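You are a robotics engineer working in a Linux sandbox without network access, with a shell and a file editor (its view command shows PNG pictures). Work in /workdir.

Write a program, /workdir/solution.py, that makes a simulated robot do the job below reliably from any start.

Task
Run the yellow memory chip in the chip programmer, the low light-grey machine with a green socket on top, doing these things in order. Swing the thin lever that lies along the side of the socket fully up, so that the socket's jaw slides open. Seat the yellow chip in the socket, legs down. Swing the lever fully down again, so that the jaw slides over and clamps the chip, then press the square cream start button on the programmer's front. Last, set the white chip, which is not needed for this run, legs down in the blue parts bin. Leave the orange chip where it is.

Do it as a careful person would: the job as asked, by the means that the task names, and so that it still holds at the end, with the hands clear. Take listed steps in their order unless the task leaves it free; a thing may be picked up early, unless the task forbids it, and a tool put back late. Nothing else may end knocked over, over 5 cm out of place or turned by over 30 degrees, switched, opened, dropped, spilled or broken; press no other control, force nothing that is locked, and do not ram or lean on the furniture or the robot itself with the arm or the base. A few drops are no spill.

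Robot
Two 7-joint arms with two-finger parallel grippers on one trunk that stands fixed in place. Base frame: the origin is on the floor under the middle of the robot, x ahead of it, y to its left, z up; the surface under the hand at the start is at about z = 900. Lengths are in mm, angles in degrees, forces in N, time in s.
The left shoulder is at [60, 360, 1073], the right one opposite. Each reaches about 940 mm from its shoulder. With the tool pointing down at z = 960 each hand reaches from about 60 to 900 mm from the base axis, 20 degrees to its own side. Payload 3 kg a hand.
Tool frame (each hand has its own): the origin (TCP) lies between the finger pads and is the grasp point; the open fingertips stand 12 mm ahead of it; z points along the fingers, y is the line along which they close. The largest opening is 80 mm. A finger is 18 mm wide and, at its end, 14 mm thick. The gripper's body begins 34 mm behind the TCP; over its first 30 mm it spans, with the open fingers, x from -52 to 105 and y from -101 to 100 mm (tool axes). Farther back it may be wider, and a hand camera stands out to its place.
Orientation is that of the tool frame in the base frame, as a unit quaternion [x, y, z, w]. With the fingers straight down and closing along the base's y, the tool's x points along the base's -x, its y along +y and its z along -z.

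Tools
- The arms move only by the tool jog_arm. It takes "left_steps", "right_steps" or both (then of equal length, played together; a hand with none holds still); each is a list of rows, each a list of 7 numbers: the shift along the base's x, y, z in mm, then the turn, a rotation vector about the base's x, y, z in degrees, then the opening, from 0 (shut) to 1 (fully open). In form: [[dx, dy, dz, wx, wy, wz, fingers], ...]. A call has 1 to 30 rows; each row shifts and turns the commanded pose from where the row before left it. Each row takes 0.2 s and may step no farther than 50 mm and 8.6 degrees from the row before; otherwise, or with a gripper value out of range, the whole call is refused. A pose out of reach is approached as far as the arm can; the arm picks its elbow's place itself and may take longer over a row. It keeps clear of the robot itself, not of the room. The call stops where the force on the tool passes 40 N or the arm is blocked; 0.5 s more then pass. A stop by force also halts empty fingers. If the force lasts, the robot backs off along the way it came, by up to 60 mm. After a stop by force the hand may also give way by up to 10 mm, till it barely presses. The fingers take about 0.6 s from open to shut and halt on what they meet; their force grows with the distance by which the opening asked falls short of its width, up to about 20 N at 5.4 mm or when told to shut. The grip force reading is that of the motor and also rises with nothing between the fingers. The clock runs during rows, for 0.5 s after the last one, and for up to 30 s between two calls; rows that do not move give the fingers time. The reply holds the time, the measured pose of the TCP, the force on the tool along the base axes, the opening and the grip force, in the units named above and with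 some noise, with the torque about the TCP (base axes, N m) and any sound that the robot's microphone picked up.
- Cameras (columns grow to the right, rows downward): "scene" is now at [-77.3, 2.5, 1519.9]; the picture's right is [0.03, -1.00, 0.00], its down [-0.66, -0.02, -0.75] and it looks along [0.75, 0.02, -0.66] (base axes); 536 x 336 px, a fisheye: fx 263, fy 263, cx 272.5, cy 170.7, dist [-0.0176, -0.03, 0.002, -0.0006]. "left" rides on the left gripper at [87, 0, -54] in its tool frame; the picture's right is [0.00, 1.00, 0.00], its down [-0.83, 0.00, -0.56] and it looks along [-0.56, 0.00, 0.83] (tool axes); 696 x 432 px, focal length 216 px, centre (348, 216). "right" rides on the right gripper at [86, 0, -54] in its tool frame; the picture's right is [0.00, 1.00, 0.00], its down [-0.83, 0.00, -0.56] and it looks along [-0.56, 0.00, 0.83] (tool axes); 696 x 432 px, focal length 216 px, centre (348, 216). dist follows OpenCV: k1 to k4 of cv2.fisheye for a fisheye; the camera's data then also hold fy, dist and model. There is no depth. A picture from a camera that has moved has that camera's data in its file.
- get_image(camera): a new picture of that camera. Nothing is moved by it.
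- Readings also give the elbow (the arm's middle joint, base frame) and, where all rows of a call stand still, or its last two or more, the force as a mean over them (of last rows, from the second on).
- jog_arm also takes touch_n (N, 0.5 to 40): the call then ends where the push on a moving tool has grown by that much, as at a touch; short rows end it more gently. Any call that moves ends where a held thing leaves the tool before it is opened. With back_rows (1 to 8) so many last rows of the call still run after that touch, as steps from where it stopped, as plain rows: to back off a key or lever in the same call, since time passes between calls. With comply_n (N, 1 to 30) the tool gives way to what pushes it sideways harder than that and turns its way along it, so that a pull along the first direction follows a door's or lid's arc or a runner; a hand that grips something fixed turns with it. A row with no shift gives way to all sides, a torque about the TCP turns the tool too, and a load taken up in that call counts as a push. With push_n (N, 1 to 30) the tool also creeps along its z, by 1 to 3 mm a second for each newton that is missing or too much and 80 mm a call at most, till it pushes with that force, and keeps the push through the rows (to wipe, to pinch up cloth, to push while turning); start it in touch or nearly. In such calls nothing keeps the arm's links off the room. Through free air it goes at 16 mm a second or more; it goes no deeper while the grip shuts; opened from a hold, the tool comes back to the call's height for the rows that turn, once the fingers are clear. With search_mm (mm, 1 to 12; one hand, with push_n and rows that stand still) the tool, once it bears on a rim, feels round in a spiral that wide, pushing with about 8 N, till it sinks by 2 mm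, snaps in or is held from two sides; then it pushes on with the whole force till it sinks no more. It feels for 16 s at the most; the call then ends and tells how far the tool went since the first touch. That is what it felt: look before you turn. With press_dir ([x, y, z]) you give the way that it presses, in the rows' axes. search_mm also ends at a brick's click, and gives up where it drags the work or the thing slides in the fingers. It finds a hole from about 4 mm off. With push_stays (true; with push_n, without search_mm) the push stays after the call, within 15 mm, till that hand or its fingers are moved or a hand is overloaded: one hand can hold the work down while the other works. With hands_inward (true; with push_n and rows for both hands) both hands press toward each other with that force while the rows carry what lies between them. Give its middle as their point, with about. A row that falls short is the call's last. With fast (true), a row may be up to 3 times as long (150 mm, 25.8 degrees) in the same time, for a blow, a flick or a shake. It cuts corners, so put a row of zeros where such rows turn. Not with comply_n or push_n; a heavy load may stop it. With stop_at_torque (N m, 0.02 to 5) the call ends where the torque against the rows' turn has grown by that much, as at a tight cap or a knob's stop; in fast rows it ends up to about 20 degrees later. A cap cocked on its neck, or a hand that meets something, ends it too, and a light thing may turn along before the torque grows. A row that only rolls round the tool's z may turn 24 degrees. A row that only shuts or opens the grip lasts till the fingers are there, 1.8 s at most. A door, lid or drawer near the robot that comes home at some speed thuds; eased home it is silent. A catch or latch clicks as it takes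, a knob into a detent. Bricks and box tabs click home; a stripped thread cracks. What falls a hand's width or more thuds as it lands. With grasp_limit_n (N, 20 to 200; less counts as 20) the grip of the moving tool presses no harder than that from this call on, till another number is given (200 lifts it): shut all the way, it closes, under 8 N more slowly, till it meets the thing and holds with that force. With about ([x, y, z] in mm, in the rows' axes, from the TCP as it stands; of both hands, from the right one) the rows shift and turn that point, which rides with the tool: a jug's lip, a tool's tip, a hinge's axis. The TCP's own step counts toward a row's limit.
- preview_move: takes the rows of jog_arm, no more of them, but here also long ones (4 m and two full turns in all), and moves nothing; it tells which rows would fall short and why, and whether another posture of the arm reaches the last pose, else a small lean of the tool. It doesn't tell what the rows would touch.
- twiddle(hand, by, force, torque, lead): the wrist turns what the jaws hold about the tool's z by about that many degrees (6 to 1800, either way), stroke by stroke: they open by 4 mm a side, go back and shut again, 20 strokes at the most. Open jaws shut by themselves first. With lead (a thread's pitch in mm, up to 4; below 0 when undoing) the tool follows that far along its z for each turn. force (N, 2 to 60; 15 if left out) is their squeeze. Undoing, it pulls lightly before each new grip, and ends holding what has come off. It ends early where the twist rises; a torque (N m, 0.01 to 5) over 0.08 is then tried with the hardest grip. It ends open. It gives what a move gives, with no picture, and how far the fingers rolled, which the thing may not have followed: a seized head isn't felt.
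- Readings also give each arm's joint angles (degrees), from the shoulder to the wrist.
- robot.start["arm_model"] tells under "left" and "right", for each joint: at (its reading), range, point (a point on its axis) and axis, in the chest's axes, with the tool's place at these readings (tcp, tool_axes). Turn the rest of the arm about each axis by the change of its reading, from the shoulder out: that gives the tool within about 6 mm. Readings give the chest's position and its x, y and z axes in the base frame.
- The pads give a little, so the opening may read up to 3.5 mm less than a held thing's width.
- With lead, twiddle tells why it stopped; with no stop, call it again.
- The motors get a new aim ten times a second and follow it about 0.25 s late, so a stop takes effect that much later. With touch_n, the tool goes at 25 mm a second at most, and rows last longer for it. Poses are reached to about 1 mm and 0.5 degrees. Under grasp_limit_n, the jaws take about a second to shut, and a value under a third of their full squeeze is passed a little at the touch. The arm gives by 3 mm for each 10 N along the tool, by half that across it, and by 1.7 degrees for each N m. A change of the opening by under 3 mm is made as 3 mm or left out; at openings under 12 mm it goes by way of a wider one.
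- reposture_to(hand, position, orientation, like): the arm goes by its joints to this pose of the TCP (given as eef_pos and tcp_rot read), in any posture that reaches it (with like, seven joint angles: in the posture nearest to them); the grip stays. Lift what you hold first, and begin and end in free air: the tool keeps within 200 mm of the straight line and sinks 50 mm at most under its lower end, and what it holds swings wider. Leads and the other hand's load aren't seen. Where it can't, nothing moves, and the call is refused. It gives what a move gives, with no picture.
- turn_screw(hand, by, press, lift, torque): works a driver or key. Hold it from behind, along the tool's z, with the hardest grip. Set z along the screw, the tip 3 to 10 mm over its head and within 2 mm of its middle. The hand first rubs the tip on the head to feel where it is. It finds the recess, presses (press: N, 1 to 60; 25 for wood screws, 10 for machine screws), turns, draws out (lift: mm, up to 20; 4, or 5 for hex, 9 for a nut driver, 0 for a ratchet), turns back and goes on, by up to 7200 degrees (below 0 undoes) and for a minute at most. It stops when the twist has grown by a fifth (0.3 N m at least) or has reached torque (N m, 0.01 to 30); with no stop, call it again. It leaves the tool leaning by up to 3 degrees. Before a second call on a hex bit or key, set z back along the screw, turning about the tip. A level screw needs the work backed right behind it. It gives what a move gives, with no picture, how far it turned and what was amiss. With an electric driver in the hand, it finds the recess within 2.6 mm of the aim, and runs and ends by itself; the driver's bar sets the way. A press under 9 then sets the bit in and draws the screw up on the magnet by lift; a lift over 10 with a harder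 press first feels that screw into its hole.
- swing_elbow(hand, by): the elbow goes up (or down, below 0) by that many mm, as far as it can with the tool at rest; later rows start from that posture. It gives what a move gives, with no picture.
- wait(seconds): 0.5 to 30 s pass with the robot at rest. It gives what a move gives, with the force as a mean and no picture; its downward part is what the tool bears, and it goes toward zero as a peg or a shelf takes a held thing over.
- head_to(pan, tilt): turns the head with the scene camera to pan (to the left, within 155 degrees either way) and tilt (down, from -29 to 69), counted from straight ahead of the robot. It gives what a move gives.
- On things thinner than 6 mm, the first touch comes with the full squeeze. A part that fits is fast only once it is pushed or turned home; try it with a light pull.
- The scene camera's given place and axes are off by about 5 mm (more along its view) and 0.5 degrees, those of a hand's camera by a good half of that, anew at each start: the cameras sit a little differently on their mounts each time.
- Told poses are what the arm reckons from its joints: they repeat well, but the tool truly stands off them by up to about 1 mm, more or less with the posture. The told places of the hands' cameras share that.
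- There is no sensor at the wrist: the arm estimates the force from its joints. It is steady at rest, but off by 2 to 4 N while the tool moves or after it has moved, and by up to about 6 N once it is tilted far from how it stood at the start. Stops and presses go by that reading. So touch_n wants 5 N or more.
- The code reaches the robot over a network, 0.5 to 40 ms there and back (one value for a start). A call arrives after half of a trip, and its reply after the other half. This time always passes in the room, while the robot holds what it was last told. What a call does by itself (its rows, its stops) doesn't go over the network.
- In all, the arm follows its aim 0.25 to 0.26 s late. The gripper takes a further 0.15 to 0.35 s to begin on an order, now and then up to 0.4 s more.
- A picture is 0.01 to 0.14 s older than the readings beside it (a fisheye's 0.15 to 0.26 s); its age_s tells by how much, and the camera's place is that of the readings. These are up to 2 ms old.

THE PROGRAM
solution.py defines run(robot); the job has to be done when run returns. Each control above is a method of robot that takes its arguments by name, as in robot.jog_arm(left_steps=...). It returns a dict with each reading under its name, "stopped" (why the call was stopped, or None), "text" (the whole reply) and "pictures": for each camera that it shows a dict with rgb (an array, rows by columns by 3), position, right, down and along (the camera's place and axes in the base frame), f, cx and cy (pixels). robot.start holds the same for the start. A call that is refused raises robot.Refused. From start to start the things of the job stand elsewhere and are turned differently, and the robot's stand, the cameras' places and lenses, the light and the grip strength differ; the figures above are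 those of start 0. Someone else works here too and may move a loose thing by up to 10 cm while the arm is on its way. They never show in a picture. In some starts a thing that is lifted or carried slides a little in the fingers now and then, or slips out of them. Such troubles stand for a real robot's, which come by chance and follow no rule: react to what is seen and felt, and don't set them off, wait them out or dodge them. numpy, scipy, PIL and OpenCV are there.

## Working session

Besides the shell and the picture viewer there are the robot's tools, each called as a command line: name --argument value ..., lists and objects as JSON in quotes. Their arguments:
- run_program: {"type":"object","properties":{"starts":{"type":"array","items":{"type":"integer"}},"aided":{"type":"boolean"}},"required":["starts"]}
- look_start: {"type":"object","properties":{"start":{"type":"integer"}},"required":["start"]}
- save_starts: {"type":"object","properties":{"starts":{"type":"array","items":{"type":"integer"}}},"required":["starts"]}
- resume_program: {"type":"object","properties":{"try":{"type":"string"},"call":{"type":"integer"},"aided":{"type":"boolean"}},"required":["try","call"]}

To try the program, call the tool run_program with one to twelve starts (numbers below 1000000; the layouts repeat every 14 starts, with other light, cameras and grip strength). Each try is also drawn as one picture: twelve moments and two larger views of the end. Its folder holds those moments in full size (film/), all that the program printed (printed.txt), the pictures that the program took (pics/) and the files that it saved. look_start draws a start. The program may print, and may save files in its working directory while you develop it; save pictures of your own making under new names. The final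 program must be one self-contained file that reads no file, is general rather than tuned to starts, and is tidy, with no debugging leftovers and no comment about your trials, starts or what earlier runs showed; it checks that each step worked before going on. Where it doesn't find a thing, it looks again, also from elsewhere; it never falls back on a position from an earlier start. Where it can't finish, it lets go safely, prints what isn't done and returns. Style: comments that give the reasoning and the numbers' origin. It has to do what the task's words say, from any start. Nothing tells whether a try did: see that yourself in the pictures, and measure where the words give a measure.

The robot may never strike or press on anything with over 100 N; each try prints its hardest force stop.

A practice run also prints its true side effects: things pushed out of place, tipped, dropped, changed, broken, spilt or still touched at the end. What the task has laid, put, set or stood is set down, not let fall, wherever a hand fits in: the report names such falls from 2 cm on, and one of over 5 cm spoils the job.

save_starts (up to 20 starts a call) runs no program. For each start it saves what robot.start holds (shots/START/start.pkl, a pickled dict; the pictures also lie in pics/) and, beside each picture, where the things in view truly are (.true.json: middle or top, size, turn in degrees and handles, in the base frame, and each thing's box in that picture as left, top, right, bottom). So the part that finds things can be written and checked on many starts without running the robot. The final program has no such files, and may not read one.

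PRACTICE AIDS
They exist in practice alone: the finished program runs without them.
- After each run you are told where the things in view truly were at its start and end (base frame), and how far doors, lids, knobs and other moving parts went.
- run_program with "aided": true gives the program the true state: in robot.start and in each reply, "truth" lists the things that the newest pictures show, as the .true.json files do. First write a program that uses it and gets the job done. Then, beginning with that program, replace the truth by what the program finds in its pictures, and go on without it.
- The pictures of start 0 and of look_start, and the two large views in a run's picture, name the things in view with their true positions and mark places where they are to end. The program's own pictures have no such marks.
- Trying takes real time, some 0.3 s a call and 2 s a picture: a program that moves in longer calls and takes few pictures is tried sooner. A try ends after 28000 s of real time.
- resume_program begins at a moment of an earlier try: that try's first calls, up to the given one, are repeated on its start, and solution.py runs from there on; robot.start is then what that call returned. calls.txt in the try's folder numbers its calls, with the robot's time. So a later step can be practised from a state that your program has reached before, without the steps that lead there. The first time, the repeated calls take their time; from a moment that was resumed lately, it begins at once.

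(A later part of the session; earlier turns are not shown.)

run_program --starts '[300,301,302,303,304,305,306,307,308,309,310,311]' --aided false

```text
start 300: the program ran to its end; ended at 177 s after 124 calls; force stops 0; side effects: none; picture: runs/021_start300/film.png
truly, at the start (base frame, mm): socket lever middle [696.0, -682.0, 972.0], turned to 85.0 degrees (shut 0.0, open 85.0); boot memory chip middle [354.0, -288.0, 905.0], turned 96.0 degrees; chip socket top [743.0, -671.0, 964.0], turned -135.0 degrees; chip programmer start button middle [645.0, -664.0, 933.0], slid to -0.0 (shut 0.0, open 3.0); blank memory chip middle [671.0, 31.0, 905.0], turned 147.0 degrees; parts bin top [619.0, -123.0, 904.0], turned -149.0 degrees; test memory chip middle [619.0, -343.0, 905.0], turned -135.0 degrees; rechargeable cell middle [261.0, -692.0, 907.0], turned -135.0 degrees; air nozzle middle [343.0, -746.0, 913.0], turned -135.0 degrees; rechargeable cell middle [288.0, -718.0, 907.0], turned -135.0 degrees; chip eraser start button middle [755.0, -463.0, 933.0], slid to -0.0 (shut 0.0, open 3.0); cell charger start button middle [525.0, -806.0, 933.0], slid to -0.0 (shut 0.0, open 3.0); socket jaw middle [749.0, -678.0, 967.0], slid to 4.3 (shut 0.0, open 4.0); resistor substrate middle [795.0, -251.0, 909.0], turned -135.0 degrees; air nozzle middle [308.0, -781.0, 913.0], turned -135.0 degrees
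truly, at the end (base frame, mm): chip socket top [743.0, -674.0, 964.0], turned -134.0 degrees; chip programmer start button middle [645.0, -668.0, 933.0], slid to -0.0 (shut 0.0, open 3.0); blank memory chip middle [566.0, -162.0, 909.0], turned 176.0 degrees; parts bin top [566.0, -158.0, 904.0], turned -150.0 degrees; test memory chip middle [619.0, -343.0, 905.0], turned -135.0 degrees; resistor substrate middle [795.0, -251.0, 909.0], turned -135.0 degrees; resistor substrate middle [840.0, -206.0, 909.0], turned -135.0 degrees; black work tray top [863.0, -184.0, 903.0], turned -135.0 degrees; resistor substrate middle [885.0, -161.0, 909.0], turned -135.0 degrees; chip eraser start button middle [755.0, -463.0, 933.0], slid to -0.0 (shut 0.0, open 3.0); resistance tester start button middle [907.0, -311.0, 933.0], slid to -0.0 (shut 0.0, open 3.0); resistor substrate middle [931.0, -116.0, 909.0], turned -135.0 degrees; eraser drawer middle [840.0, -465.0, 973.0], slid to 0.0 (shut 0.0, open 115.0)
truly, parts that move: socket lever turns from 0 (shut) to 85 (open) degrees: 85 at the start, -0 to 85 on the way, 84.9 at the end; chip programmer start button slides from 0 (shut) to 3 (open) mm: -0 at the start, -0 to 3 on the way, -0 at the end; chip eraser start button slides from 0 (shut) to 3 (open) mm: -0 at the start, -0 to -0 on the way, -0 at the end; cell charger start button slides from 0 (shut) to 3 (open) mm: -0 at the start, -0 to -0 on the way, -0 at the end; socket jaw slides from 0 (shut) to 4 (open) mm: 4.3 at the start, -0 to 4.3 on the way, 4.3 at the end; eraser drawer slides from 0 (shut) to 115 (open) mm: 0 at the start, 0 to 0 on the way, 0 at the end; probe arm turns from 0 (shut) to 95 (open) degrees: 95 at the start, 95 to 95 on the way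, 95 at the end; trim stage start button slides from 0 (shut) to 3 (open) mm: -0 at the start, -0 to -0 on the way, -0 at the end

start 301: the program ran to its end; ended at 163 s after 120 calls; force stops 0; side effects: none; picture: runs/021_start301/film.png
truly, at the start (base frame, mm): boot memory chip middle [354.0, -283.0, 905.0], turned -135.0 degrees; chip socket top [743.0, -671.0, 964.0], turned -135.0 degrees; chip programmer start button middle [645.0, -664.0, 933.0], slid to -0.0 (shut 0.0, open 3.0); blank memory chip middle [652.0, 6.0, 905.0], turned 11.0 degrees; parts bin top [517.0, -227.0, 904.0], turned -81.0 degrees; test memory chip middle [619.0, -343.0, 905.0], turned -135.0 degrees; rechargeable cell middle [261.0, -692.0, 907.0], turned -135.0 degrees; rechargeable cell middle [288.0, -718.0, 907.0], turned -135.0 degrees; air nozzle middle [343.0, -746.0, 913.0], turned -135.0 degrees; resistor substrate middle [795.0, -251.0, 909.0], turned -135.0 degrees; air nozzle middle [308.0, -781.0, 913.0], turned -135.0 degrees
truly, at the end (base frame, mm): boot memory chip middle [742.0, -670.0, 969.0], turned -135.0 degrees; chip socket top [743.0, -672.0, 964.0], turned -135.0 degrees; chip programmer start button middle [645.0, -665.0, 933.0], slid to -0.0 (shut 0.0, open 3.0); blank memory chip middle [515.0, -226.0, 909.0], turned -26.0 degrees; parts bin top [517.0, -227.0, 904.0], turned -81.0 degrees; test memory chip middle [619.0, -343.0, 905.0], turned -135.0 degrees; resistor substrate middle [795.0, -251.0, 909.0], turned -135.0 degrees; chip eraser start button middle [755.0, -463.0, 933.0], slid to -0.0 (shut 0.0, open 3.0); resistor substrate middle [840.0, -206.0, 909.0], turned -135.0 degrees; black work tray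 top [863.0, -184.0, 903.0], turned -135.0 degrees; eraser drawer middle [840.0, -465.0, 973.0], slid to 0.0 (shut 0.0, open 115.0); resistor substrate middle [885.0, -161.0, 909.0], turned -135.0 degrees
truly, parts that move: chip programmer start button slides from 0 (shut) to 3 (open) mm: -0 at the start, -0 to 3 on the way, -0 at the end; socket jaw slides from 0 (shut) to 4 (open) mm: 4.3 at the start, -0 to 4.3 on the way, 4.3 at the end; chip eraser start button slides from 0 (shut) to 3 (open) mm: -0 at the start, -0 to -0 on the way, -0 at the end; eraser drawer slides from 0 (shut) to 115 (open) mm: 0 at the start, 0 to 0 on the way, 0 at the end; cell charger start button slides from 0 (shut) to 3 (open) mm: -0 at the start, -0 to -0 on the way, -0 at the end; socket lever turns from 0 (shut) to 85 (open) degrees: 85 at the start, -0 to 85 on the way, 84.9 at the end; resistance tester start button slides from 0 (shut) to 3 (open) mm: -0 at the start, -0 to -0 on the way, -0 at the end; trim stage start button slides from 0 (shut) to 3 (open) mm: -0 at the start, -0 to -0 on the way, -0 at the end

start 302: the program ran to its end; ended at 170 s after 120 calls; force stops 0; side effects: none; picture: runs/021_start302/film.png
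truly, at the start (base frame, mm): socket lever middle [696.0, -682.0, 972.0], turned to 85.0 degrees (shut 0.0, open 85.0); boot memory chip middle [354.0, -283.0, 905.0], turned -135.0 degrees; chip socket top [743.0, -671.0, 964.0], turned -135.0 degrees; chip programmer start button middle [645.0, -664.0, 933.0], slid to -0.0 (shut 0.0, open 3.0); blank memory chip middle [682.0, 21.0, 905.0], turned 2.0 degrees; parts bin top [637.0, -126.0, 904.0], turned -137.0 degrees; rechargeable cell middle [261.0, -692.0, 907.0], turned -135.0 degrees; rechargeable cell middle [288.0, -718.0, 907.0], turned -135.0 degrees; air nozzle middle [343.0, -746.0, 913.0], turned -135.0 degrees; test memory chip middle [619.0, -343.0, 905.0], turned -135.0 degrees; air nozzle middle [308.0, -781.0, 913.0], turned -135.0 degrees; cell charger start button middle [525.0, -806.0, 933.0], slid to -0.0 (shut 0.0, open 3.0); resistor substrate middle [795.0, -251.0, 909.0], turned -135.0 degrees; circuit board middle [209.0, -802.0, 905.0], turned -135.0 degrees; bath cup middle [418.0, -926.0, 1001.0], turned -45.0 degrees; cell charger middle [605.0, -816.0, 934.0], turned -45.0 degrees
truly, at the end (base frame, mm): socket lever middle [696.0, -683.0, 972.0], turned to 84.9 degrees (shut 0.0, open 85.0); boot memory chip middle [742.0, -670.0, 969.0], turned -135.0 degrees; chip socket top [743.0, -672.0, 964.0], turned -135.0 degrees; chip programmer start button middle [645.0, -666.0, 933.0], slid to -0.0 (shut 0.0, open 3.0); blank memory chip middle [638.0, -128.0, 909.0], turned 9.0 degrees; parts bin top [637.0, -126.0, 904.0], turned -137.0 degrees; resistor substrate middle [795.0, -251.0, 909.0], turned -135.0 degrees; resistor substrate middle [840.0, -206.0, 909.0], turned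 -135.0 degrees; test memory chip middle [619.0, -343.0, 905.0], turned -135.0 degrees; black work tray top [863.0, -184.0, 903.0], turned -135.0 degrees; resistor substrate middle [885.0, -161.0, 909.0], turned -135.0 degrees; resistor substrate middle [931.0, -116.0, 909.0], turned -135.0 degrees; resistance tester start button middle [907.0, -311.0, 933.0], slid to -0.0 (shut 0.0, open 3.0); chip eraser start button middle [755.0, -463.0, 933.0], slid to -0.0 (shut 0.0, open 3.0); eraser drawer middle [840.0, -465.0, 973.0], slid to 0.0 (shut 0.0, open 115.0); trim stage start button middle [1009.0, -53.0, 933.0], slid to -0.0 (shut 0.0, open 3.0)
truly, parts that move: socket lever turns from 0 (shut) to 85 (open) degrees: 85 at the start, -0 to 85 on the way, 84.9 at the end; chip programmer start button slides from 0 (shut) to 3 (open) mm: -0 at the start, -0 to 3 on the way, -0 at the end; cell charger start button slides from 0 (shut) to 3 (open) mm: -0 at the start, -0 to -0 on the way, -0 at the end; socket jaw slides from 0 (shut) to 4 (open) mm: 4.3 at the start, -0 to 4.3 on the way, 4.3 at the end; chip eraser start button slides from 0 (shut) to 3 (open) mm: -0 at the start, -0 to -0 on the way, -0 at the end; eraser drawer slides from 0 (shut) to 115 (open) mm: 0 at the start, 0 to 0 on the way, 0 at the end; trim stage start button slides from 0 (shut) to 3 (open) mm: -0 at the start, -0 to -0 on the way, -0 at the end; resistance tester start button slides from 0 (shut) to 3 (open) mm: -0 at the start, -0 to -0 on the way, -0 at the end

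start 303: the program ran to its end; ended at 207 s after 144 calls; force stops 0; side effects: none; picture: runs/021_start303/film.png
truly, at the start (base frame, mm): socket lever middle [695.0, -682.0, 972.0], turned to 85.0 degrees (shut 0.0, open 85.0); boot memory chip middle [368.0, -270.0, 905.0], turned 75.0 degrees; chip socket top [742.0, -672.0, 964.0], turned -135.0 degrees; chip programmer start button middle [645.0, -665.0, 933.0], slid to -0.0 (shut 0.0, open 3.0); blank memory chip middle [682.0, 18.0, 905.0], turned -116.0 degrees; parts bin top [540.0, -204.0, 904.0], turned -27.0 degrees; circuit board middle [209.0, -803.0, 905.0], turned -135.0 degrees; rechargeable cell middle [261.0, -692.0, 907.0], turned -135.0 degrees; rechargeable cell middle [288.0, -718.0, 907.0], turned -135.0 degrees; air nozzle middle [308.0, -781.0, 913.0], turned -135.0 degrees; ultrasonic bath start button middle [312.0, -905.0, 933.0], slid to -0.0 (shut 0.0, open 3.0); air nozzle middle [343.0, -746.0, 913.0], turned -135.0 degrees; flux brush middle [283.0, -877.0, 905.0], turned -135.0 degrees; bath cup middle [417.0, -926.0, 1001.0], turned -45.0 degrees; sponge middle [110.0, -951.0, 916.0]; ultrasonic bath middle [417.0, -926.0, 954.0], turned -45.0 degrees
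truly, at the end (base frame, mm): socket lever middle [696.0, -684.0, 972.0], turned to 84.9 degrees (shut 0.0, open 85.0); boot memory chip middle [741.0, -671.0, 969.0], turned -135.0 degrees; chip socket top [743.0, -673.0, 964.0], turned -135.0 degrees; chip programmer start button middle [645.0, -666.0, 933.0], slid to -0.0 (shut 0.0, open 3.0); blank memory chip middle [538.0, -204.0, 909.0], turned -61.0 degrees; parts bin top [540.0, -204.0, 904.0], turned -27.0 degrees; test memory chip middle [619.0, -343.0, 905.0], turned -135.0 degrees; resistor substrate middle [795.0, -252.0, 909.0], turned -135.0 degrees; resistor substrate middle [840.0, -206.0, 909.0], turned -135.0 degrees; chip eraser start button middle [754.0, -463.0, 933.0], slid to -0.0 (shut 0.0, open 3.0); black work tray top [863.0, -184.0, 903.0], turned -135.0 degrees; resistor substrate middle [885.0, -161.0, 909.0], turned -135.0 degrees; eraser drawer middle [840.0, -465.0, 973.0], slid to 0.0 (shut 0.0, open 115.0)
truly, parts that move: socket lever turns from 0 (shut) to 85 (open) degrees: 85 at the start, -0 to 85 on the way, 84.9 at the end; chip programmer start button slides from 0 (shut) to 3 (open) mm: -0 at the start, -0 to 3 on the way, -0 at the end; ultrasonic bath start button slides from 0 (shut) to 3 (open) mm: -0 at the start, -0 to -0 on the way, -0 at the end; socket jaw slides from 0 (shut) to 4 (open) mm: 4.3 at the start, -0 to 4.3 on the way, 4.3 at the end; chip eraser start button slides from 0 (shut) to 3 (open) mm: -0 at the start, -0 to -0 on the way, -0 at the end; eraser drawer slides from 0 (shut) to 115 (open) mm: 0 at the start, 0 to 0 on the way, 0 at the end; cell charger start button slides from 0 (shut) to 3 (open) mm: -0 at the start, -0 to -0 on the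 way, -0 at the end; resistance tester start button slides from 0 (shut) to 3 (open) mm: -0 at the start, -0 to -0 on the way, -0 at the end

start 304: the program ran to its end; ended at 215 s after 157 calls; force stops 0; side effects: none; picture: runs/021_start304/film.png
truly, at the start (base frame, mm): socket lever middle [660.0, -717.0, 972.0], turned to 85.0 degrees (shut 0.0, open 85.0); boot memory chip middle [311.0, -298.0, 905.0], turned 79.0 degrees; chip socket top [707.0, -707.0, 964.0], turned -135.0 degrees; chip programmer start button middle [610.0, -700.0, 933.0], slid to -0.0 (shut 0.0, open 3.0); blank memory chip middle [622.0, -14.0, 905.0], turned -45.0 degrees; parts bin top [514.0, -272.0, 904.0], turned 41.0 degrees; test memory chip middle [584.0, -378.0, 905.0], turned -135.0 degrees; chip eraser start button middle [719.0, -498.0, 933.0], slid to -0.0 (shut 0.0, open 3.0); rechargeable cell middle [226.0, -727.0, 907.0], turned -135.0 degrees; rechargeable cell middle [253.0, -754.0, 907.0], turned -135.0 degrees; air nozzle middle [308.0, -781.0, 913.0], turned -135.0 degrees; eraser drawer middle [805.0, -500.0, 973.0], slid to 0.0 (shut 0.0, open 115.0)
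truly, at the end (base frame, mm): boot memory chip middle [706.0, -706.0, 969.0], turned -134.0 degrees; chip socket top [707.0, -708.0, 964.0], turned -134.0 degrees; blank memory chip middle [513.0, -271.0, 909.0], turned -105.0 degrees; parts bin top [514.0, -272.0, 904.0], turned 41.0 degrees; test memory chip middle [584.0, -378.0, 905.0], turned -135.0 degrees; resistor substrate middle [760.0, -287.0, 909.0], turned -135.0 degrees; chip eraser start button middle [719.0, -498.0, 933.0], slid to -0.0 (shut 0.0, open 3.0); resistor substrate middle [805.0, -242.0, 909.0], turned -135.0 degrees; black work tray top [827.0, -219.0, 903.0], turned -135.0 degrees; eraser drawer middle [805.0, -500.0, 973.0], slid to 0.0 (shut 0.0, open 115.0); resistor substrate middle [850.0, -196.0, 909.0], turned -135.0 degrees; resistance tester start button middle [871.0, -346.0, 933.0], slid to -0.0 (shut 0.0, open 3.0); chip eraser middle [835.0, -530.0, 967.0], turned -45.0 degrees
truly, parts that move: socket lever turns from 0 (shut) to 85 (open) degrees: 85 at the start, -0 to 85 on the way, 84.9 at the end; chip programmer start button slides from 0 (shut) to 3 (open) mm: -0 at the start, -0 to 3 on the way, -0 at the end; chip eraser start button slides from 0 (shut) to 3 (open) mm: -0 at the start, -0 to -0 on the way, -0 at the end; eraser drawer slides from 0 (shut) to 115 (open) mm: 0 at the start, 0 to 0 on the way, 0 at the end; resistance tester start button slides from 0 (shut) to 3 (open) mm: -0 at the start, -0 to -0 on the way, -0 at the end; probe arm turns from 0 (shut) to 95 (open) degrees: 95 at the start, 95 to 95 on the way, 95 at the end; socket jaw slides from 0 (shut) to 4 (open) mm: 4.3 at the start, -0 to 4.3 on the way, 4.3 at the end; cell charger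 start button slides from 0 (shut) to 3 (open) mm: -0 at the start, -0 to -0 on the way, -0 at the end

start 305: the program ran to its end; ended at 205 s after 146 calls; force stops 0; side effects: none; picture: runs/021_start305/film.png
truly, at the start (base frame, mm): socket lever middle [660.0, -717.0, 972.0], turned to 85.0 degrees (shut 0.0, open 85.0); boot memory chip middle [313.0, -296.0, 905.0], turned -140.0 degrees; chip socket top [707.0, -707.0, 964.0], turned -135.0 degrees; chip programmer start button middle [610.0, -700.0, 933.0], slid to -0.0 (shut 0.0, open 3.0); blank memory chip middle [622.0, -14.0, 905.0], turned -45.0 degrees; parts bin top [463.0, -314.0, 904.0], turned 56.0 degrees; rechargeable cell middle [226.0, -727.0, 907.0], turned -135.0 degrees; rechargeable cell middle [253.0, -754.0, 907.0], turned -135.0 degrees; circuit board middle [174.0, -838.0, 905.0], turned -135.0 degrees; air nozzle middle [273.0, -817.0, 913.0], turned -135.0 degrees; air nozzle middle [308.0, -781.0, 913.0], turned -135.0 degrees; ultrasonic bath start button middle [277.0, -940.0, 933.0], slid to -0.0 (shut 0.0, open 3.0); flux brush middle [248.0, -912.0, 905.0], turned -135.0 degrees; bath cup middle [382.0, -962.0, 1001.0], turned -45.0 degrees; ultrasonic bath middle [382.0, -962.0, 954.0], turned -45.0 degrees; sponge middle [75.0, -986.0, 916.0]
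truly, at the end (base frame, mm): socket lever middle [661.0, -719.0, 972.0], turned to 84.9 degrees (shut 0.0, open 85.0); boot memory chip middle [707.0, -707.0, 969.0], turned -134.0 degrees; chip socket top [708.0, -708.0, 964.0], turned -134.0 degrees; chip programmer start button middle [610.0, -702.0, 933.0], slid to -0.0 (shut 0.0, open 3.0); blank memory chip middle [462.0, -314.0, 909.0], turned -90.0 degrees; parts bin top [463.0, -314.0, 904.0], turned 56.0 degrees; test memory chip middle [584.0, -378.0, 905.0], turned -135.0 degrees; resistor substrate middle [760.0, -287.0, 909.0], turned -135.0 degrees; chip eraser start button middle [719.0, -498.0, 933.0], slid to -0.0 (shut 0.0, open 3.0); resistor substrate middle [805.0, -242.0, 909.0], turned -135.0 degrees; eraser drawer middle [805.0, -500.0, 973.0], slid to 0.0 (shut 0.0, open 115.0); black work tray top [827.0, -219.0, 903.0], turned -135.0 degrees
truly, parts that move: socket lever turns from 0 (shut) to 85 (open) degrees: 85 at the start, -0 to 85 on the way, 84.9 at the end; chip programmer start button slides from 0 (shut) to 3 (open) mm: -0 at the start, -0 to 3 on the way, -0 at the end; ultrasonic bath start button slides from 0 (shut) to 3 (open) mm: -0 at the start, -0 to -0 on the way, -0 at the end; socket jaw slides from 0 (shut) to 4 (open) mm: 4.3 at the start, -0 to 4.3 on the way, 4.3 at the end; eraser drawer slides from 0 (shut) to 115 (open) mm: 0 at the start, 0 to 0 on the way, 0 at the end; chip eraser start button slides from 0 (shut) to 3 (open) mm: -0 at the start, -0 to -0 on the way, -0 at the end; cell charger start button slides from 0 (shut) to 3 (open) mm: -0 at the start, -0 to -0 on the way, -0 at the end; resistance tester start button slides from 0 (shut) to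 3 (open) mm: -0 at the start, -0 to -0 on the way, -0 at the end

start 306: the program ran to its end; ended at 211 s after 144 calls; force stops 0; side effects: none; picture: runs/021_start306/film.png
truly, at the start (base frame, mm): socket lever middle [695.0, -682.0, 972.0], turned to 85.0 degrees (shut 0.0, open 85.0); boot memory chip middle [329.0, -282.0, 905.0], turned -52.0 degrees; chip socket top [742.0, -672.0, 964.0], turned -135.0 degrees; chip programmer start button middle [645.0, -665.0, 933.0], slid to -0.0 (shut 0.0, open 3.0); blank memory chip middle [643.0, 23.0, 905.0], turned 143.0 degrees; parts bin top [481.0, -219.0, 904.0], turned 120.0 degrees; test memory chip middle [619.0, -343.0, 905.0], turned -135.0 degrees; air nozzle middle [343.0, -746.0, 913.0], turned -135.0 degrees; chip eraser start button middle [754.0, -463.0, 933.0], slid to -0.0 (shut 0.0, open 3.0); rechargeable cell middle [261.0, -692.0, 907.0], turned -135.0 degrees; rechargeable cell middle [288.0, -718.0, 907.0], turned -135.0 degrees; cell charger start button middle [525.0, -806.0, 933.0], slid to -0.0 (shut 0.0, open 3.0); socket jaw middle [749.0, -678.0, 967.0], slid to 4.3 (shut 0.0, open 4.0); air nozzle middle [308.0, -781.0, 913.0], turned -135.0 degrees; chip programmer middle [753.0, -682.0, 937.0], turned -45.0 degrees; cell charger middle [605.0, -817.0, 934.0], turned -45.0 degrees
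truly, at the end (base frame, mm): socket lever middle [696.0, -684.0, 972.0], turned to 84.9 degrees (shut 0.0, open 85.0); boot memory chip middle [742.0, -671.0, 969.0], turned -134.0 degrees; chip socket top [743.0, -673.0, 964.0], turned -134.0 degrees; chip programmer start button middle [645.0, -666.0, 933.0], slid to -0.0 (shut 0.0, open 3.0); blank memory chip middle [482.0, -219.0, 909.0], turned 177.0 degrees; parts bin top [481.0, -219.0, 904.0], turned 120.0 degrees; test memory chip middle [619.0, -343.0, 905.0], turned -135.0 degrees; resistor substrate middle [795.0, -252.0, 909.0], turned -135.0 degrees; chip eraser start button middle [754.0, -463.0, 933.0], slid to -0.0 (shut 0.0, open 3.0); resistor substrate middle [840.0, -206.0, 909.0], turned -135.0 degrees; black work tray top [863.0, -184.0, 903.0], turned -135.0 degrees
truly, parts that move: socket lever turns from 0 (shut) to 85 (open) degrees: 85 at the start, -0 to 85 on the way, 84.9 at the end; chip programmer start button slides from 0 (shut) to 3 (open) mm: -0 at the start, -0 to 3 on the way, -0 at the end; chip eraser start button slides from 0 (shut) to 3 (open) mm: -0 at the start, -0 to -0 on the way, -0 at the end; cell charger start button slides from 0 (shut) to 3 (open) mm: -0 at the start, -0 to -0 on the way, -0 at the end; socket jaw slides from 0 (shut) to 4 (open) mm: 4.3 at the start, 0 to 4.3 on the way, 4.3 at the end; eraser drawer slides from 0 (shut) to 115 (open) mm: 0 at the start, 0 to 0 on the way, 0 at the end; trim stage start button slides from 0 (shut) to 3 (open) mm: -0 at the start, -0 to -0 on the way, -0 at the end; resistance tester start button slides from 0 (shut) to 3 (open) mm: -0 at the start, -0 to -0 on the way, -0 at the end

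start 307: the program ran to its end; ended at 173 s after 120 calls; force stops 0; side effects: none; picture: runs/021_start307/film.png
truly, at the start (base frame, mm): socket lever middle [696.0, -682.0, 972.0], turned to 85.0 degrees (shut 0.0, open 85.0); boot memory chip middle [354.0, -283.0, 905.0], turned -135.0 degrees; chip socket top [743.0, -671.0, 964.0], turned -135.0 degrees; chip programmer start button middle [645.0, -664.0, 933.0], slid to -0.0 (shut 0.0, open 3.0); blank memory chip middle [662.0, 10.0, 905.0], turned -177.0 degrees; parts bin top [557.0, -174.0, 904.0], turned -146.0 degrees; test memory chip middle [619.0, -343.0, 905.0], turned -135.0 degrees; rechargeable cell middle [261.0, -692.0, 907.0], turned -135.0 degrees
truly, at the end (base frame, mm): socket lever middle [696.0, -683.0, 972.0], turned to 84.9 degrees (shut 0.0, open 85.0); boot memory chip middle [741.0, -671.0, 969.0], turned -135.0 degrees; chip socket top [743.0, -672.0, 964.0], turned -135.0 degrees; chip programmer start button middle [645.0, -666.0, 933.0], slid to -0.0 (shut 0.0, open 3.0); blank memory chip middle [558.0, -174.0, 909.0], turned 158.0 degrees; parts bin top [557.0, -174.0, 904.0], turned -146.0 degrees; test memory chip middle [619.0, -343.0, 905.0], turned -135.0 degrees; resistor substrate middle [795.0, -251.0, 909.0], turned -135.0 degrees; resistor substrate middle [840.0, -206.0, 909.0], turned -135.0 degrees; black work tray top [863.0, -184.0, 903.0], turned -135.0 degrees; resistor substrate middle [885.0, -161.0, 909.0], turned -135.0 degrees; chip eraser start button middle [755.0, -463.0, 933.0], slid to -0.0 (shut 0.0, open 3.0); resistance tester start button middle [907.0, -311.0, 933.0], slid to -0.0 (shut 0.0, open 3.0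); eraser drawer middle [840.0, -465.0, 973.0], slid to 0.0 (shut 0.0, open 115.0); resistor substrate middle [931.0, -116.0, 909.0], turned -135.0 degrees
truly, parts that move: socket lever turns from 0 (shut) to 85 (open) degrees: 85 at the start, -0 to 85 on the way, 84.9 at the end; chip programmer start button slides from 0 (shut) to 3 (open) mm: -0 at the start, -0 to 3 on the way, -0 at the end; socket jaw slides from 0 (shut) to 4 (open) mm: 4.3 at the start, -0 to 4.3 on the way, 4.3 at the end; chip eraser start button slides from 0 (shut) to 3 (open) mm: -0 at the start, -0 to -0 on the way, -0 at the end; eraser drawer slides from 0 (shut) to 115 (open) mm: 0 at the start, 0 to 0 on the way, 0 at the end; cell charger start button slides from 0 (shut) to 3 (open) mm: -0 at the start, -0 to -0 on the way, -0 at the end; resistance tester start button slides from 0 (shut) to 3 (open) mm: -0 at the start, -0 to -0 on the way, -0 at the end; trim stage start button slides from 0 (shut) to 3 (open) mm: -0 at the start, -0 to -0 on the way, -0 at the end

start 308: the program ran to its end; ended at 190 s after 132 calls; force stops 0; side effects: none; picture: runs/021_start308/film.png
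truly, at the start (base frame, mm): socket lever middle [696.0, -682.0, 972.0], turned to 85.0 degrees (shut 0.0, open 85.0); boot memory chip middle [363.0, -279.0, 905.0], turned -100.0 degrees; chip socket top [743.0, -671.0, 964.0], turned -135.0 degrees; chip programmer start button middle [645.0, -664.0, 933.0], slid to -0.0 (shut 0.0, open 3.0); blank memory chip middle [658.0, 21.0, 905.0], turned -45.0 degrees; parts bin top [577.0, -169.0, 904.0], turned 12.0 degrees; test memory chip middle [619.0, -343.0, 905.0], turned -135.0 degrees; rechargeable cell middle [261.0, -692.0, 907.0], turned -135.0 degrees
truly, at the end (base frame, mm): boot memory chip middle [741.0, -672.0, 969.0], turned -134.0 degrees; chip socket top [742.0, -673.0, 964.0], turned -134.0 degrees; blank memory chip middle [576.0, -171.0, 909.0], turned -22.0 degrees; parts bin top [577.0, -169.0, 904.0], turned 12.0 degrees; test memory chip middle [619.0, -343.0, 905.0], turned -135.0 degrees; resistor substrate middle [795.0, -251.0, 909.0], turned -135.0 degrees; resistor substrate middle [840.0, -206.0, 909.0], turned -135.0 degrees; black work tray top [863.0, -184.0, 903.0], turned -135.0 degrees; resistor substrate middle [885.0, -161.0, 909.0], turned -135.0 degrees; chip eraser start button middle [755.0, -463.0, 933.0], slid to -0.0 (shut 0.0, open 3.0); resistance tester start button middle [907.0, -311.0, 933.0], slid to -0.0 (shut 0.0, open 3.0); resistor substrate middle [931.0, -116.0, 909.0], turned -135.0 degrees; eraser drawer middle [840.0, -465.0, 973.0], slid to 0.0 (shut 0.0, open 115.0)
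truly, parts that move: socket lever turns from 0 (shut) to 85 (open) degrees: 85 at the start, 0 to 85 on the way, 84.9 at the end; chip programmer start button slides from 0 (shut) to 3 (open) mm: -0 at the start, -0 to 3 on the way, -0 at the end; chip eraser start button slides from 0 (shut) to 3 (open) mm: -0 at the start, -0 to -0 on the way, -0 at the end; eraser drawer slides from 0 (shut) to 115 (open) mm: 0 at the start, 0 to 0 on the way, 0 at the end; resistance tester start button slides from 0 (shut) to 3 (open) mm: -0 at the start, -0 to -0 on the way, -0 at the end; socket jaw slides from 0 (shut) to 4 (open) mm: 4.3 at the start, 0 to 4.3 on the way, 4.3 at the end; cell charger start button slides from 0 (shut) to 3 (open) mm: -0 at the start, -0 to -0 on the way, -0 at the end; trim stage start button slides from 0 (shut) to 3 (open) mm: -0 at the start, -0 to -0 on the way, -0 at the end

start 309: the program ran to its end; ended at 171 s after 120 calls; force stops 0; side effects: none; picture: runs/021_start309/film.png
truly, at the start (base frame, mm): socket lever middle [696.0, -682.0, 972.0], turned to 85.0 degrees (shut 0.0, open 85.0); boot memory chip middle [354.0, -283.0, 905.0], turned -135.0 degrees; chip socket top [743.0, -671.0, 964.0], turned -135.0 degrees; chip programmer start button middle [645.0, -664.0, 933.0], slid to -0.0 (shut 0.0, open 3.0); blank memory chip middle [638.0, 20.0, 905.0], turned -55.0 degrees; parts bin top [593.0, -176.0, 904.0], turned 32.0 degrees; rechargeable cell middle [261.0, -692.0, 907.0], turned -135.0 degrees; rechargeable cell middle [288.0, -718.0, 907.0], turned -135.0 degrees; air nozzle middle [343.0, -746.0, 913.0], turned -135.0 degrees; air nozzle middle [308.0, -781.0, 913.0], turned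 -135.0 degrees; cell charger start button middle [525.0, -806.0, 933.0], slid to -0.0 (shut 0.0, open 3.0); test memory chip middle [619.0, -343.0, 905.0], turned -135.0 degrees; circuit board middle [209.0, -802.0, 905.0], turned -135.0 degrees; cell charger middle [605.0, -816.0, 934.0], turned -45.0 degrees; bath cup middle [418.0, -926.0, 1001.0], turned -45.0 degrees
truly, at the end (base frame, mm): socket lever middle [695.0, -684.0, 972.0], turned to 84.9 degrees (shut 0.0, open 85.0); boot memory chip middle [741.0, -671.0, 969.0], turned -134.0 degrees; chip socket top [742.0, -673.0, 964.0], turned -134.0 degrees; chip programmer start button middle [645.0, -668.0, 933.0], slid to -0.0 (shut 0.0, open 3.0); blank memory chip middle [592.0, -176.0, 909.0], turned -113.0 degrees; parts bin top [593.0, -176.0, 904.0], turned 32.0 degrees; test memory chip middle [619.0, -343.0, 905.0], turned -135.0 degrees; resistor substrate middle [795.0, -251.0, 909.0], turned -135.0 degrees; resistor substrate middle [840.0, -206.0, 909.0], turned -135.0 degrees; black work tray top [863.0, -184.0, 903.0], turned -135.0 degrees; resistor substrate middle [885.0, -161.0, 909.0], turned -135.0 degrees; chip eraser start button middle [755.0, -463.0, 933.0], slid to -0.0 (shut 0.0, open 3.0); resistance tester start button middle [907.0, -311.0, 933.0], slid to -0.0 (shut 0.0, open 3.0); resistor substrate middle [931.0, -116.0, 909.0], turned -135.0 degrees; eraser drawer middle [840.0, -465.0, 973.0], slid to 0.0 (shut 0.0, open 115.0)
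truly, parts that move: socket lever turns from 0 (shut) to 85 (open) degrees: 85 at the start, -0 to 85 on the way, 84.9 at the end; chip programmer start button slides from 0 (shut) to 3 (open) mm: -0 at the start, -0 to 3 on the way, -0 at the end; cell charger start button slides from 0 (shut) to 3 (open) mm: -0 at the start, -0 to -0 on the way, -0 at the end; socket jaw slides from 0 (shut) to 4 (open) mm: 4.3 at the start, -0 to 4.3 on the way, 4.3 at the end; chip eraser start button slides from 0 (shut) to 3 (open) mm: -0 at the start, -0 to -0 on the way, -0 at the end; eraser drawer slides from 0 (shut) to 115 (open) mm: 0 at the start, 0 to 0 on the way, 0 at the end; resistance tester start button slides from 0 (shut) to 3 (open) mm: -0 at the start, -0 to -0 on the way, -0 at the end; trim stage start button slides from 0 (shut) to 3 (open) mm: -0 at the start, -0 to -0 on the way, -0 at the end

start 310: the program ran to its end; ended at 178 s after 122 calls; force stops 0; side effects: none; picture: runs/021_start310/film.png
truly, at the start (base frame, mm): socket lever middle [696.0, -682.0, 972.0], turned to 85.0 degrees (shut 0.0, open 85.0); boot memory chip middle [340.0, -277.0, 905.0], turned -18.0 degrees; chip socket top [743.0, -671.0, 964.0], turned -135.0 degrees; chip programmer start button middle [645.0, -664.0, 933.0], slid to -0.0 (shut 0.0, open 3.0); blank memory chip middle [665.0, 33.0, 905.0], turned -124.0 degrees; parts bin top [523.0, -173.0, 904.0], turned 166.0 degrees; circuit board middle [209.0, -802.0, 905.0], turned -135.0 degrees; rechargeable cell middle [261.0, -692.0, 907.0], turned -135.0 degrees; rechargeable cell middle [288.0, -718.0, 907.0], turned -135.0 degrees; air nozzle middle [308.0, -781.0, 913.0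], turned -135.0 degrees; air nozzle middle [343.0, -746.0, 913.0], turned -135.0 degrees; ultrasonic bath start button middle [313.0, -905.0, 933.0], slid to -0.0 (shut 0.0, open 3.0); flux brush middle [283.0, -877.0, 905.0], turned -135.0 degrees; sponge middle [110.0, -951.0, 916.0]; bath cup middle [418.0, -926.0, 1001.0], turned -45.0 degrees; ultrasonic bath middle [418.0, -926.0, 954.0], turned -45.0 degrees
truly, at the end (base frame, mm): socket lever middle [695.0, -684.0, 972.0], turned to 84.9 degrees (shut 0.0, open 85.0); boot memory chip middle [741.0, -671.0, 969.0], turned -135.0 degrees; chip socket top [743.0, -673.0, 964.0], turned -135.0 degrees; chip programmer start button middle [645.0, -666.0, 933.0], slid to -0.0 (shut 0.0, open 3.0); blank memory chip middle [521.0, -173.0, 909.0], turned -49.0 degrees; parts bin top [523.0, -173.0, 904.0], turned 166.0 degrees; test memory chip middle [619.0, -343.0, 905.0], turned -135.0 degrees; resistor substrate middle [795.0, -251.0, 909.0], turned -135.0 degrees; resistor substrate middle [840.0, -206.0, 909.0], turned -135.0 degrees; black work tray top [863.0, -184.0, 903.0], turned -135.0 degrees; chip eraser start button middle [755.0, -463.0, 933.0], slid to -0.0 (shut 0.0, open 3.0); resistor substrate middle [885.0, -161.0, 909.0], turned -135.0 degrees
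truly, parts that move: socket lever turns from 0 (shut) to 85 (open) degrees: 85 at the start, -0 to 85 on the way, 84.9 at the end; chip programmer start button slides from 0 (shut) to 3 (open) mm: -0 at the start, -0 to 3 on the way, -0 at the end; ultrasonic bath start button slides from 0 (shut) to 3 (open) mm: -0 at the start, -0 to -0 on the way, -0 at the end; socket jaw slides from 0 (shut) to 4 (open) mm: 4.3 at the start, -0 to 4.3 on the way, 4.3 at the end; chip eraser start button slides from 0 (shut) to 3 (open) mm: -0 at the start, -0 to -0 on the way, -0 at the end; eraser drawer slides from 0 (shut) to 115 (open) mm: 0 at the start, 0 to 0 on the way, 0 at the end; cell charger start button slides from 0 (shut) to 3 (open) mm: -0 at the start, -0 to -0 on the way, -0 at the end; trim stage start button slides from 0 (shut) to 3 (open) mm: -0 at the start, -0 to -0 on the way, -0 at the end

start 311: the program ran to its end; ended at 168 s after 122 calls; force stops 0; side effects: none; picture: runs/021_start311/film.png
truly, at the start (base frame, mm): socket lever middle [696.0, -682.0, 972.0], turned to 85.0 degrees (shut 0.0, open 85.0); boot memory chip middle [354.0, -283.0, 905.0], turned -135.0 degrees; chip socket top [743.0, -671.0, 964.0], turned -135.0 degrees; chip programmer start button middle [645.0, -664.0, 933.0], slid to -0.0 (shut 0.0, open 3.0); blank memory chip middle [658.0, 21.0, 905.0], turned -45.0 degrees; parts bin top [617.0, -164.0, 904.0], turned -126.0 degrees; circuit board middle [209.0, -802.0, 905.0], turned -135.0 degrees; rechargeable cell middle [261.0, -692.0, 907.0], turned -135.0 degrees; rechargeable cell middle [288.0, -718.0, 907.0], turned -135.0 degrees; air nozzle middle [308.0, -781.0, 913.0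], turned -135.0 degrees; air nozzle middle [343.0, -746.0, 913.0], turned -135.0 degrees; ultrasonic bath start button middle [313.0, -905.0, 933.0], slid to -0.0 (shut 0.0, open 3.0); flux brush middle [283.0, -877.0, 905.0], turned -135.0 degrees; bath cup middle [418.0, -926.0, 1001.0], turned -45.0 degrees; sponge middle [110.0, -951.0, 916.0]; ultrasonic bath middle [418.0, -926.0, 954.0], turned -45.0 degrees
truly, at the end (base frame, mm): socket lever middle [695.0, -685.0, 972.0], turned to 84.9 degrees (shut 0.0, open 85.0); boot memory chip middle [741.0, -671.0, 969.0], turned -134.0 degrees; chip socket top [742.0, -673.0, 964.0], turned -134.0 degrees; chip programmer start button middle [644.0, -668.0, 933.0], slid to -0.0 (shut 0.0, open 3.0); blank memory chip middle [615.0, -165.0, 909.0], turned -92.0 degrees; parts bin top [617.0, -164.0, 904.0], turned -126.0 degrees; test memory chip middle [619.0, -343.0, 905.0], turned -135.0 degrees; resistor substrate middle [795.0, -251.0, 909.0], turned -135.0 degrees; resistor substrate middle [840.0, -206.0, 909.0], turned -135.0 degrees; black work tray top [863.0, -184.0, 903.0], turned -135.0 degrees; resistor substrate middle [885.0, -161.0, 909.0], turned -135.0 degrees; resistance tester start button middle [907.0, -311.0, 933.0], slid to -0.0 (shut 0.0, open 3.0); chip eraser start button middle [755.0, -463.0, 933.0], slid to -0.0 (shut 0.0, open 3.0); resistor substrate middle [931.0, -116.0, 909.0], turned -135.0 degrees; eraser drawer middle [840.0, -465.0, 973.0], slid to 0.0 (shut 0.0, open 115.0); chip eraser middle [870.0, -495.0, 967.0], turned -45.0 degrees
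truly, parts that move: socket lever turns from 0 (shut) to 85 (open) degrees: 85 at the start, -0 to 85 on the way, 84.9 at the end; chip programmer start button slides from 0 (shut) to 3 (open) mm: -0 at the start, -0 to 3 on the way, -0 at the end; ultrasonic bath start button slides from 0 (shut) to 3 (open) mm: -0 at the start, -0 to -0 on the way, -0 at the end; socket jaw slides from 0 (shut) to 4 (open) mm: 4.3 at the start, -0 to 4.3 on the way, 4.3 at the end; chip eraser start button slides from 0 (shut) to 3 (open) mm: -0 at the start, -0 to -0 on the way, -0 at the end; eraser drawer slides from 0 (shut) to 115 (open) mm: 0 at the start, 0 to 0 on the way, 0 at the end; cell charger start button slides from 0 (shut) to 3 (open) mm: -0 at the start, -0 to -0 on the way, -0 at the end; trim stage start button slides from 0 (shut) to 3 (open) mm: -0 at the start, -0 to -0 on the way, -0 at the end
```

```bash
cd /workdir && for d in runs/021_start*; do echo "== $d: $(cat $d/printed.txt | head -5)"; done; cat endpics.py; python endpics.py 021
```

```text
== runs/021_start300: 
== runs/021_start301: 
== runs/021_start302: 
== runs/021_start303: 
== runs/021_start304: 
== runs/021_start305: 
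== runs/021_start306: 
== runs/021_start307: 
== runs/021_start308: 
== runs/021_start309: 
== runs/021_start310: 
== runs/021_start311: 
# endpics.py RUN : for each start, the last lever picture and the last picture (bin)
import sys,glob,json,cv2,numpy as np
tiles=[]
for d in sorted(glob.glob(f'runs/{sys.argv[1]}_start*')):
    fs=sorted(glob.glob(d+'/pics/*_right.png'))[1:]
    pos=[np.array(json.load(open(f[:-3]+'json'))['position']) for f in fs]
    pos=[p*1000 if np.abs(p).max()<10 else p for p in pos]
    near=[f for f,p in zip(fs,pos) if p[1]<-560 and p[0]>560]
    a=cv2.imread(near[-1])[::-1,::-1][175:275,265:435]; b=cv2.imread(fs[-1])[::-1,::-1][150:250,290:405]
    t=cv2.resize(np.hstack([a,b]),None,fx=1.6,fy=1.6,interpolation=cv2.INTER_CUBIC); cv2.putText(t,d.split('start')[1],(4,16),0,.55,(0,255,255),2); tiles.append(t)
while len(tiles)%3: tiles.append(tiles[0]*0)
cv2.imwrite('pics/v.png',np.vstack([np.hstack(tiles[i:i+3]) for i in range(0,len(tiles),3)]))
```

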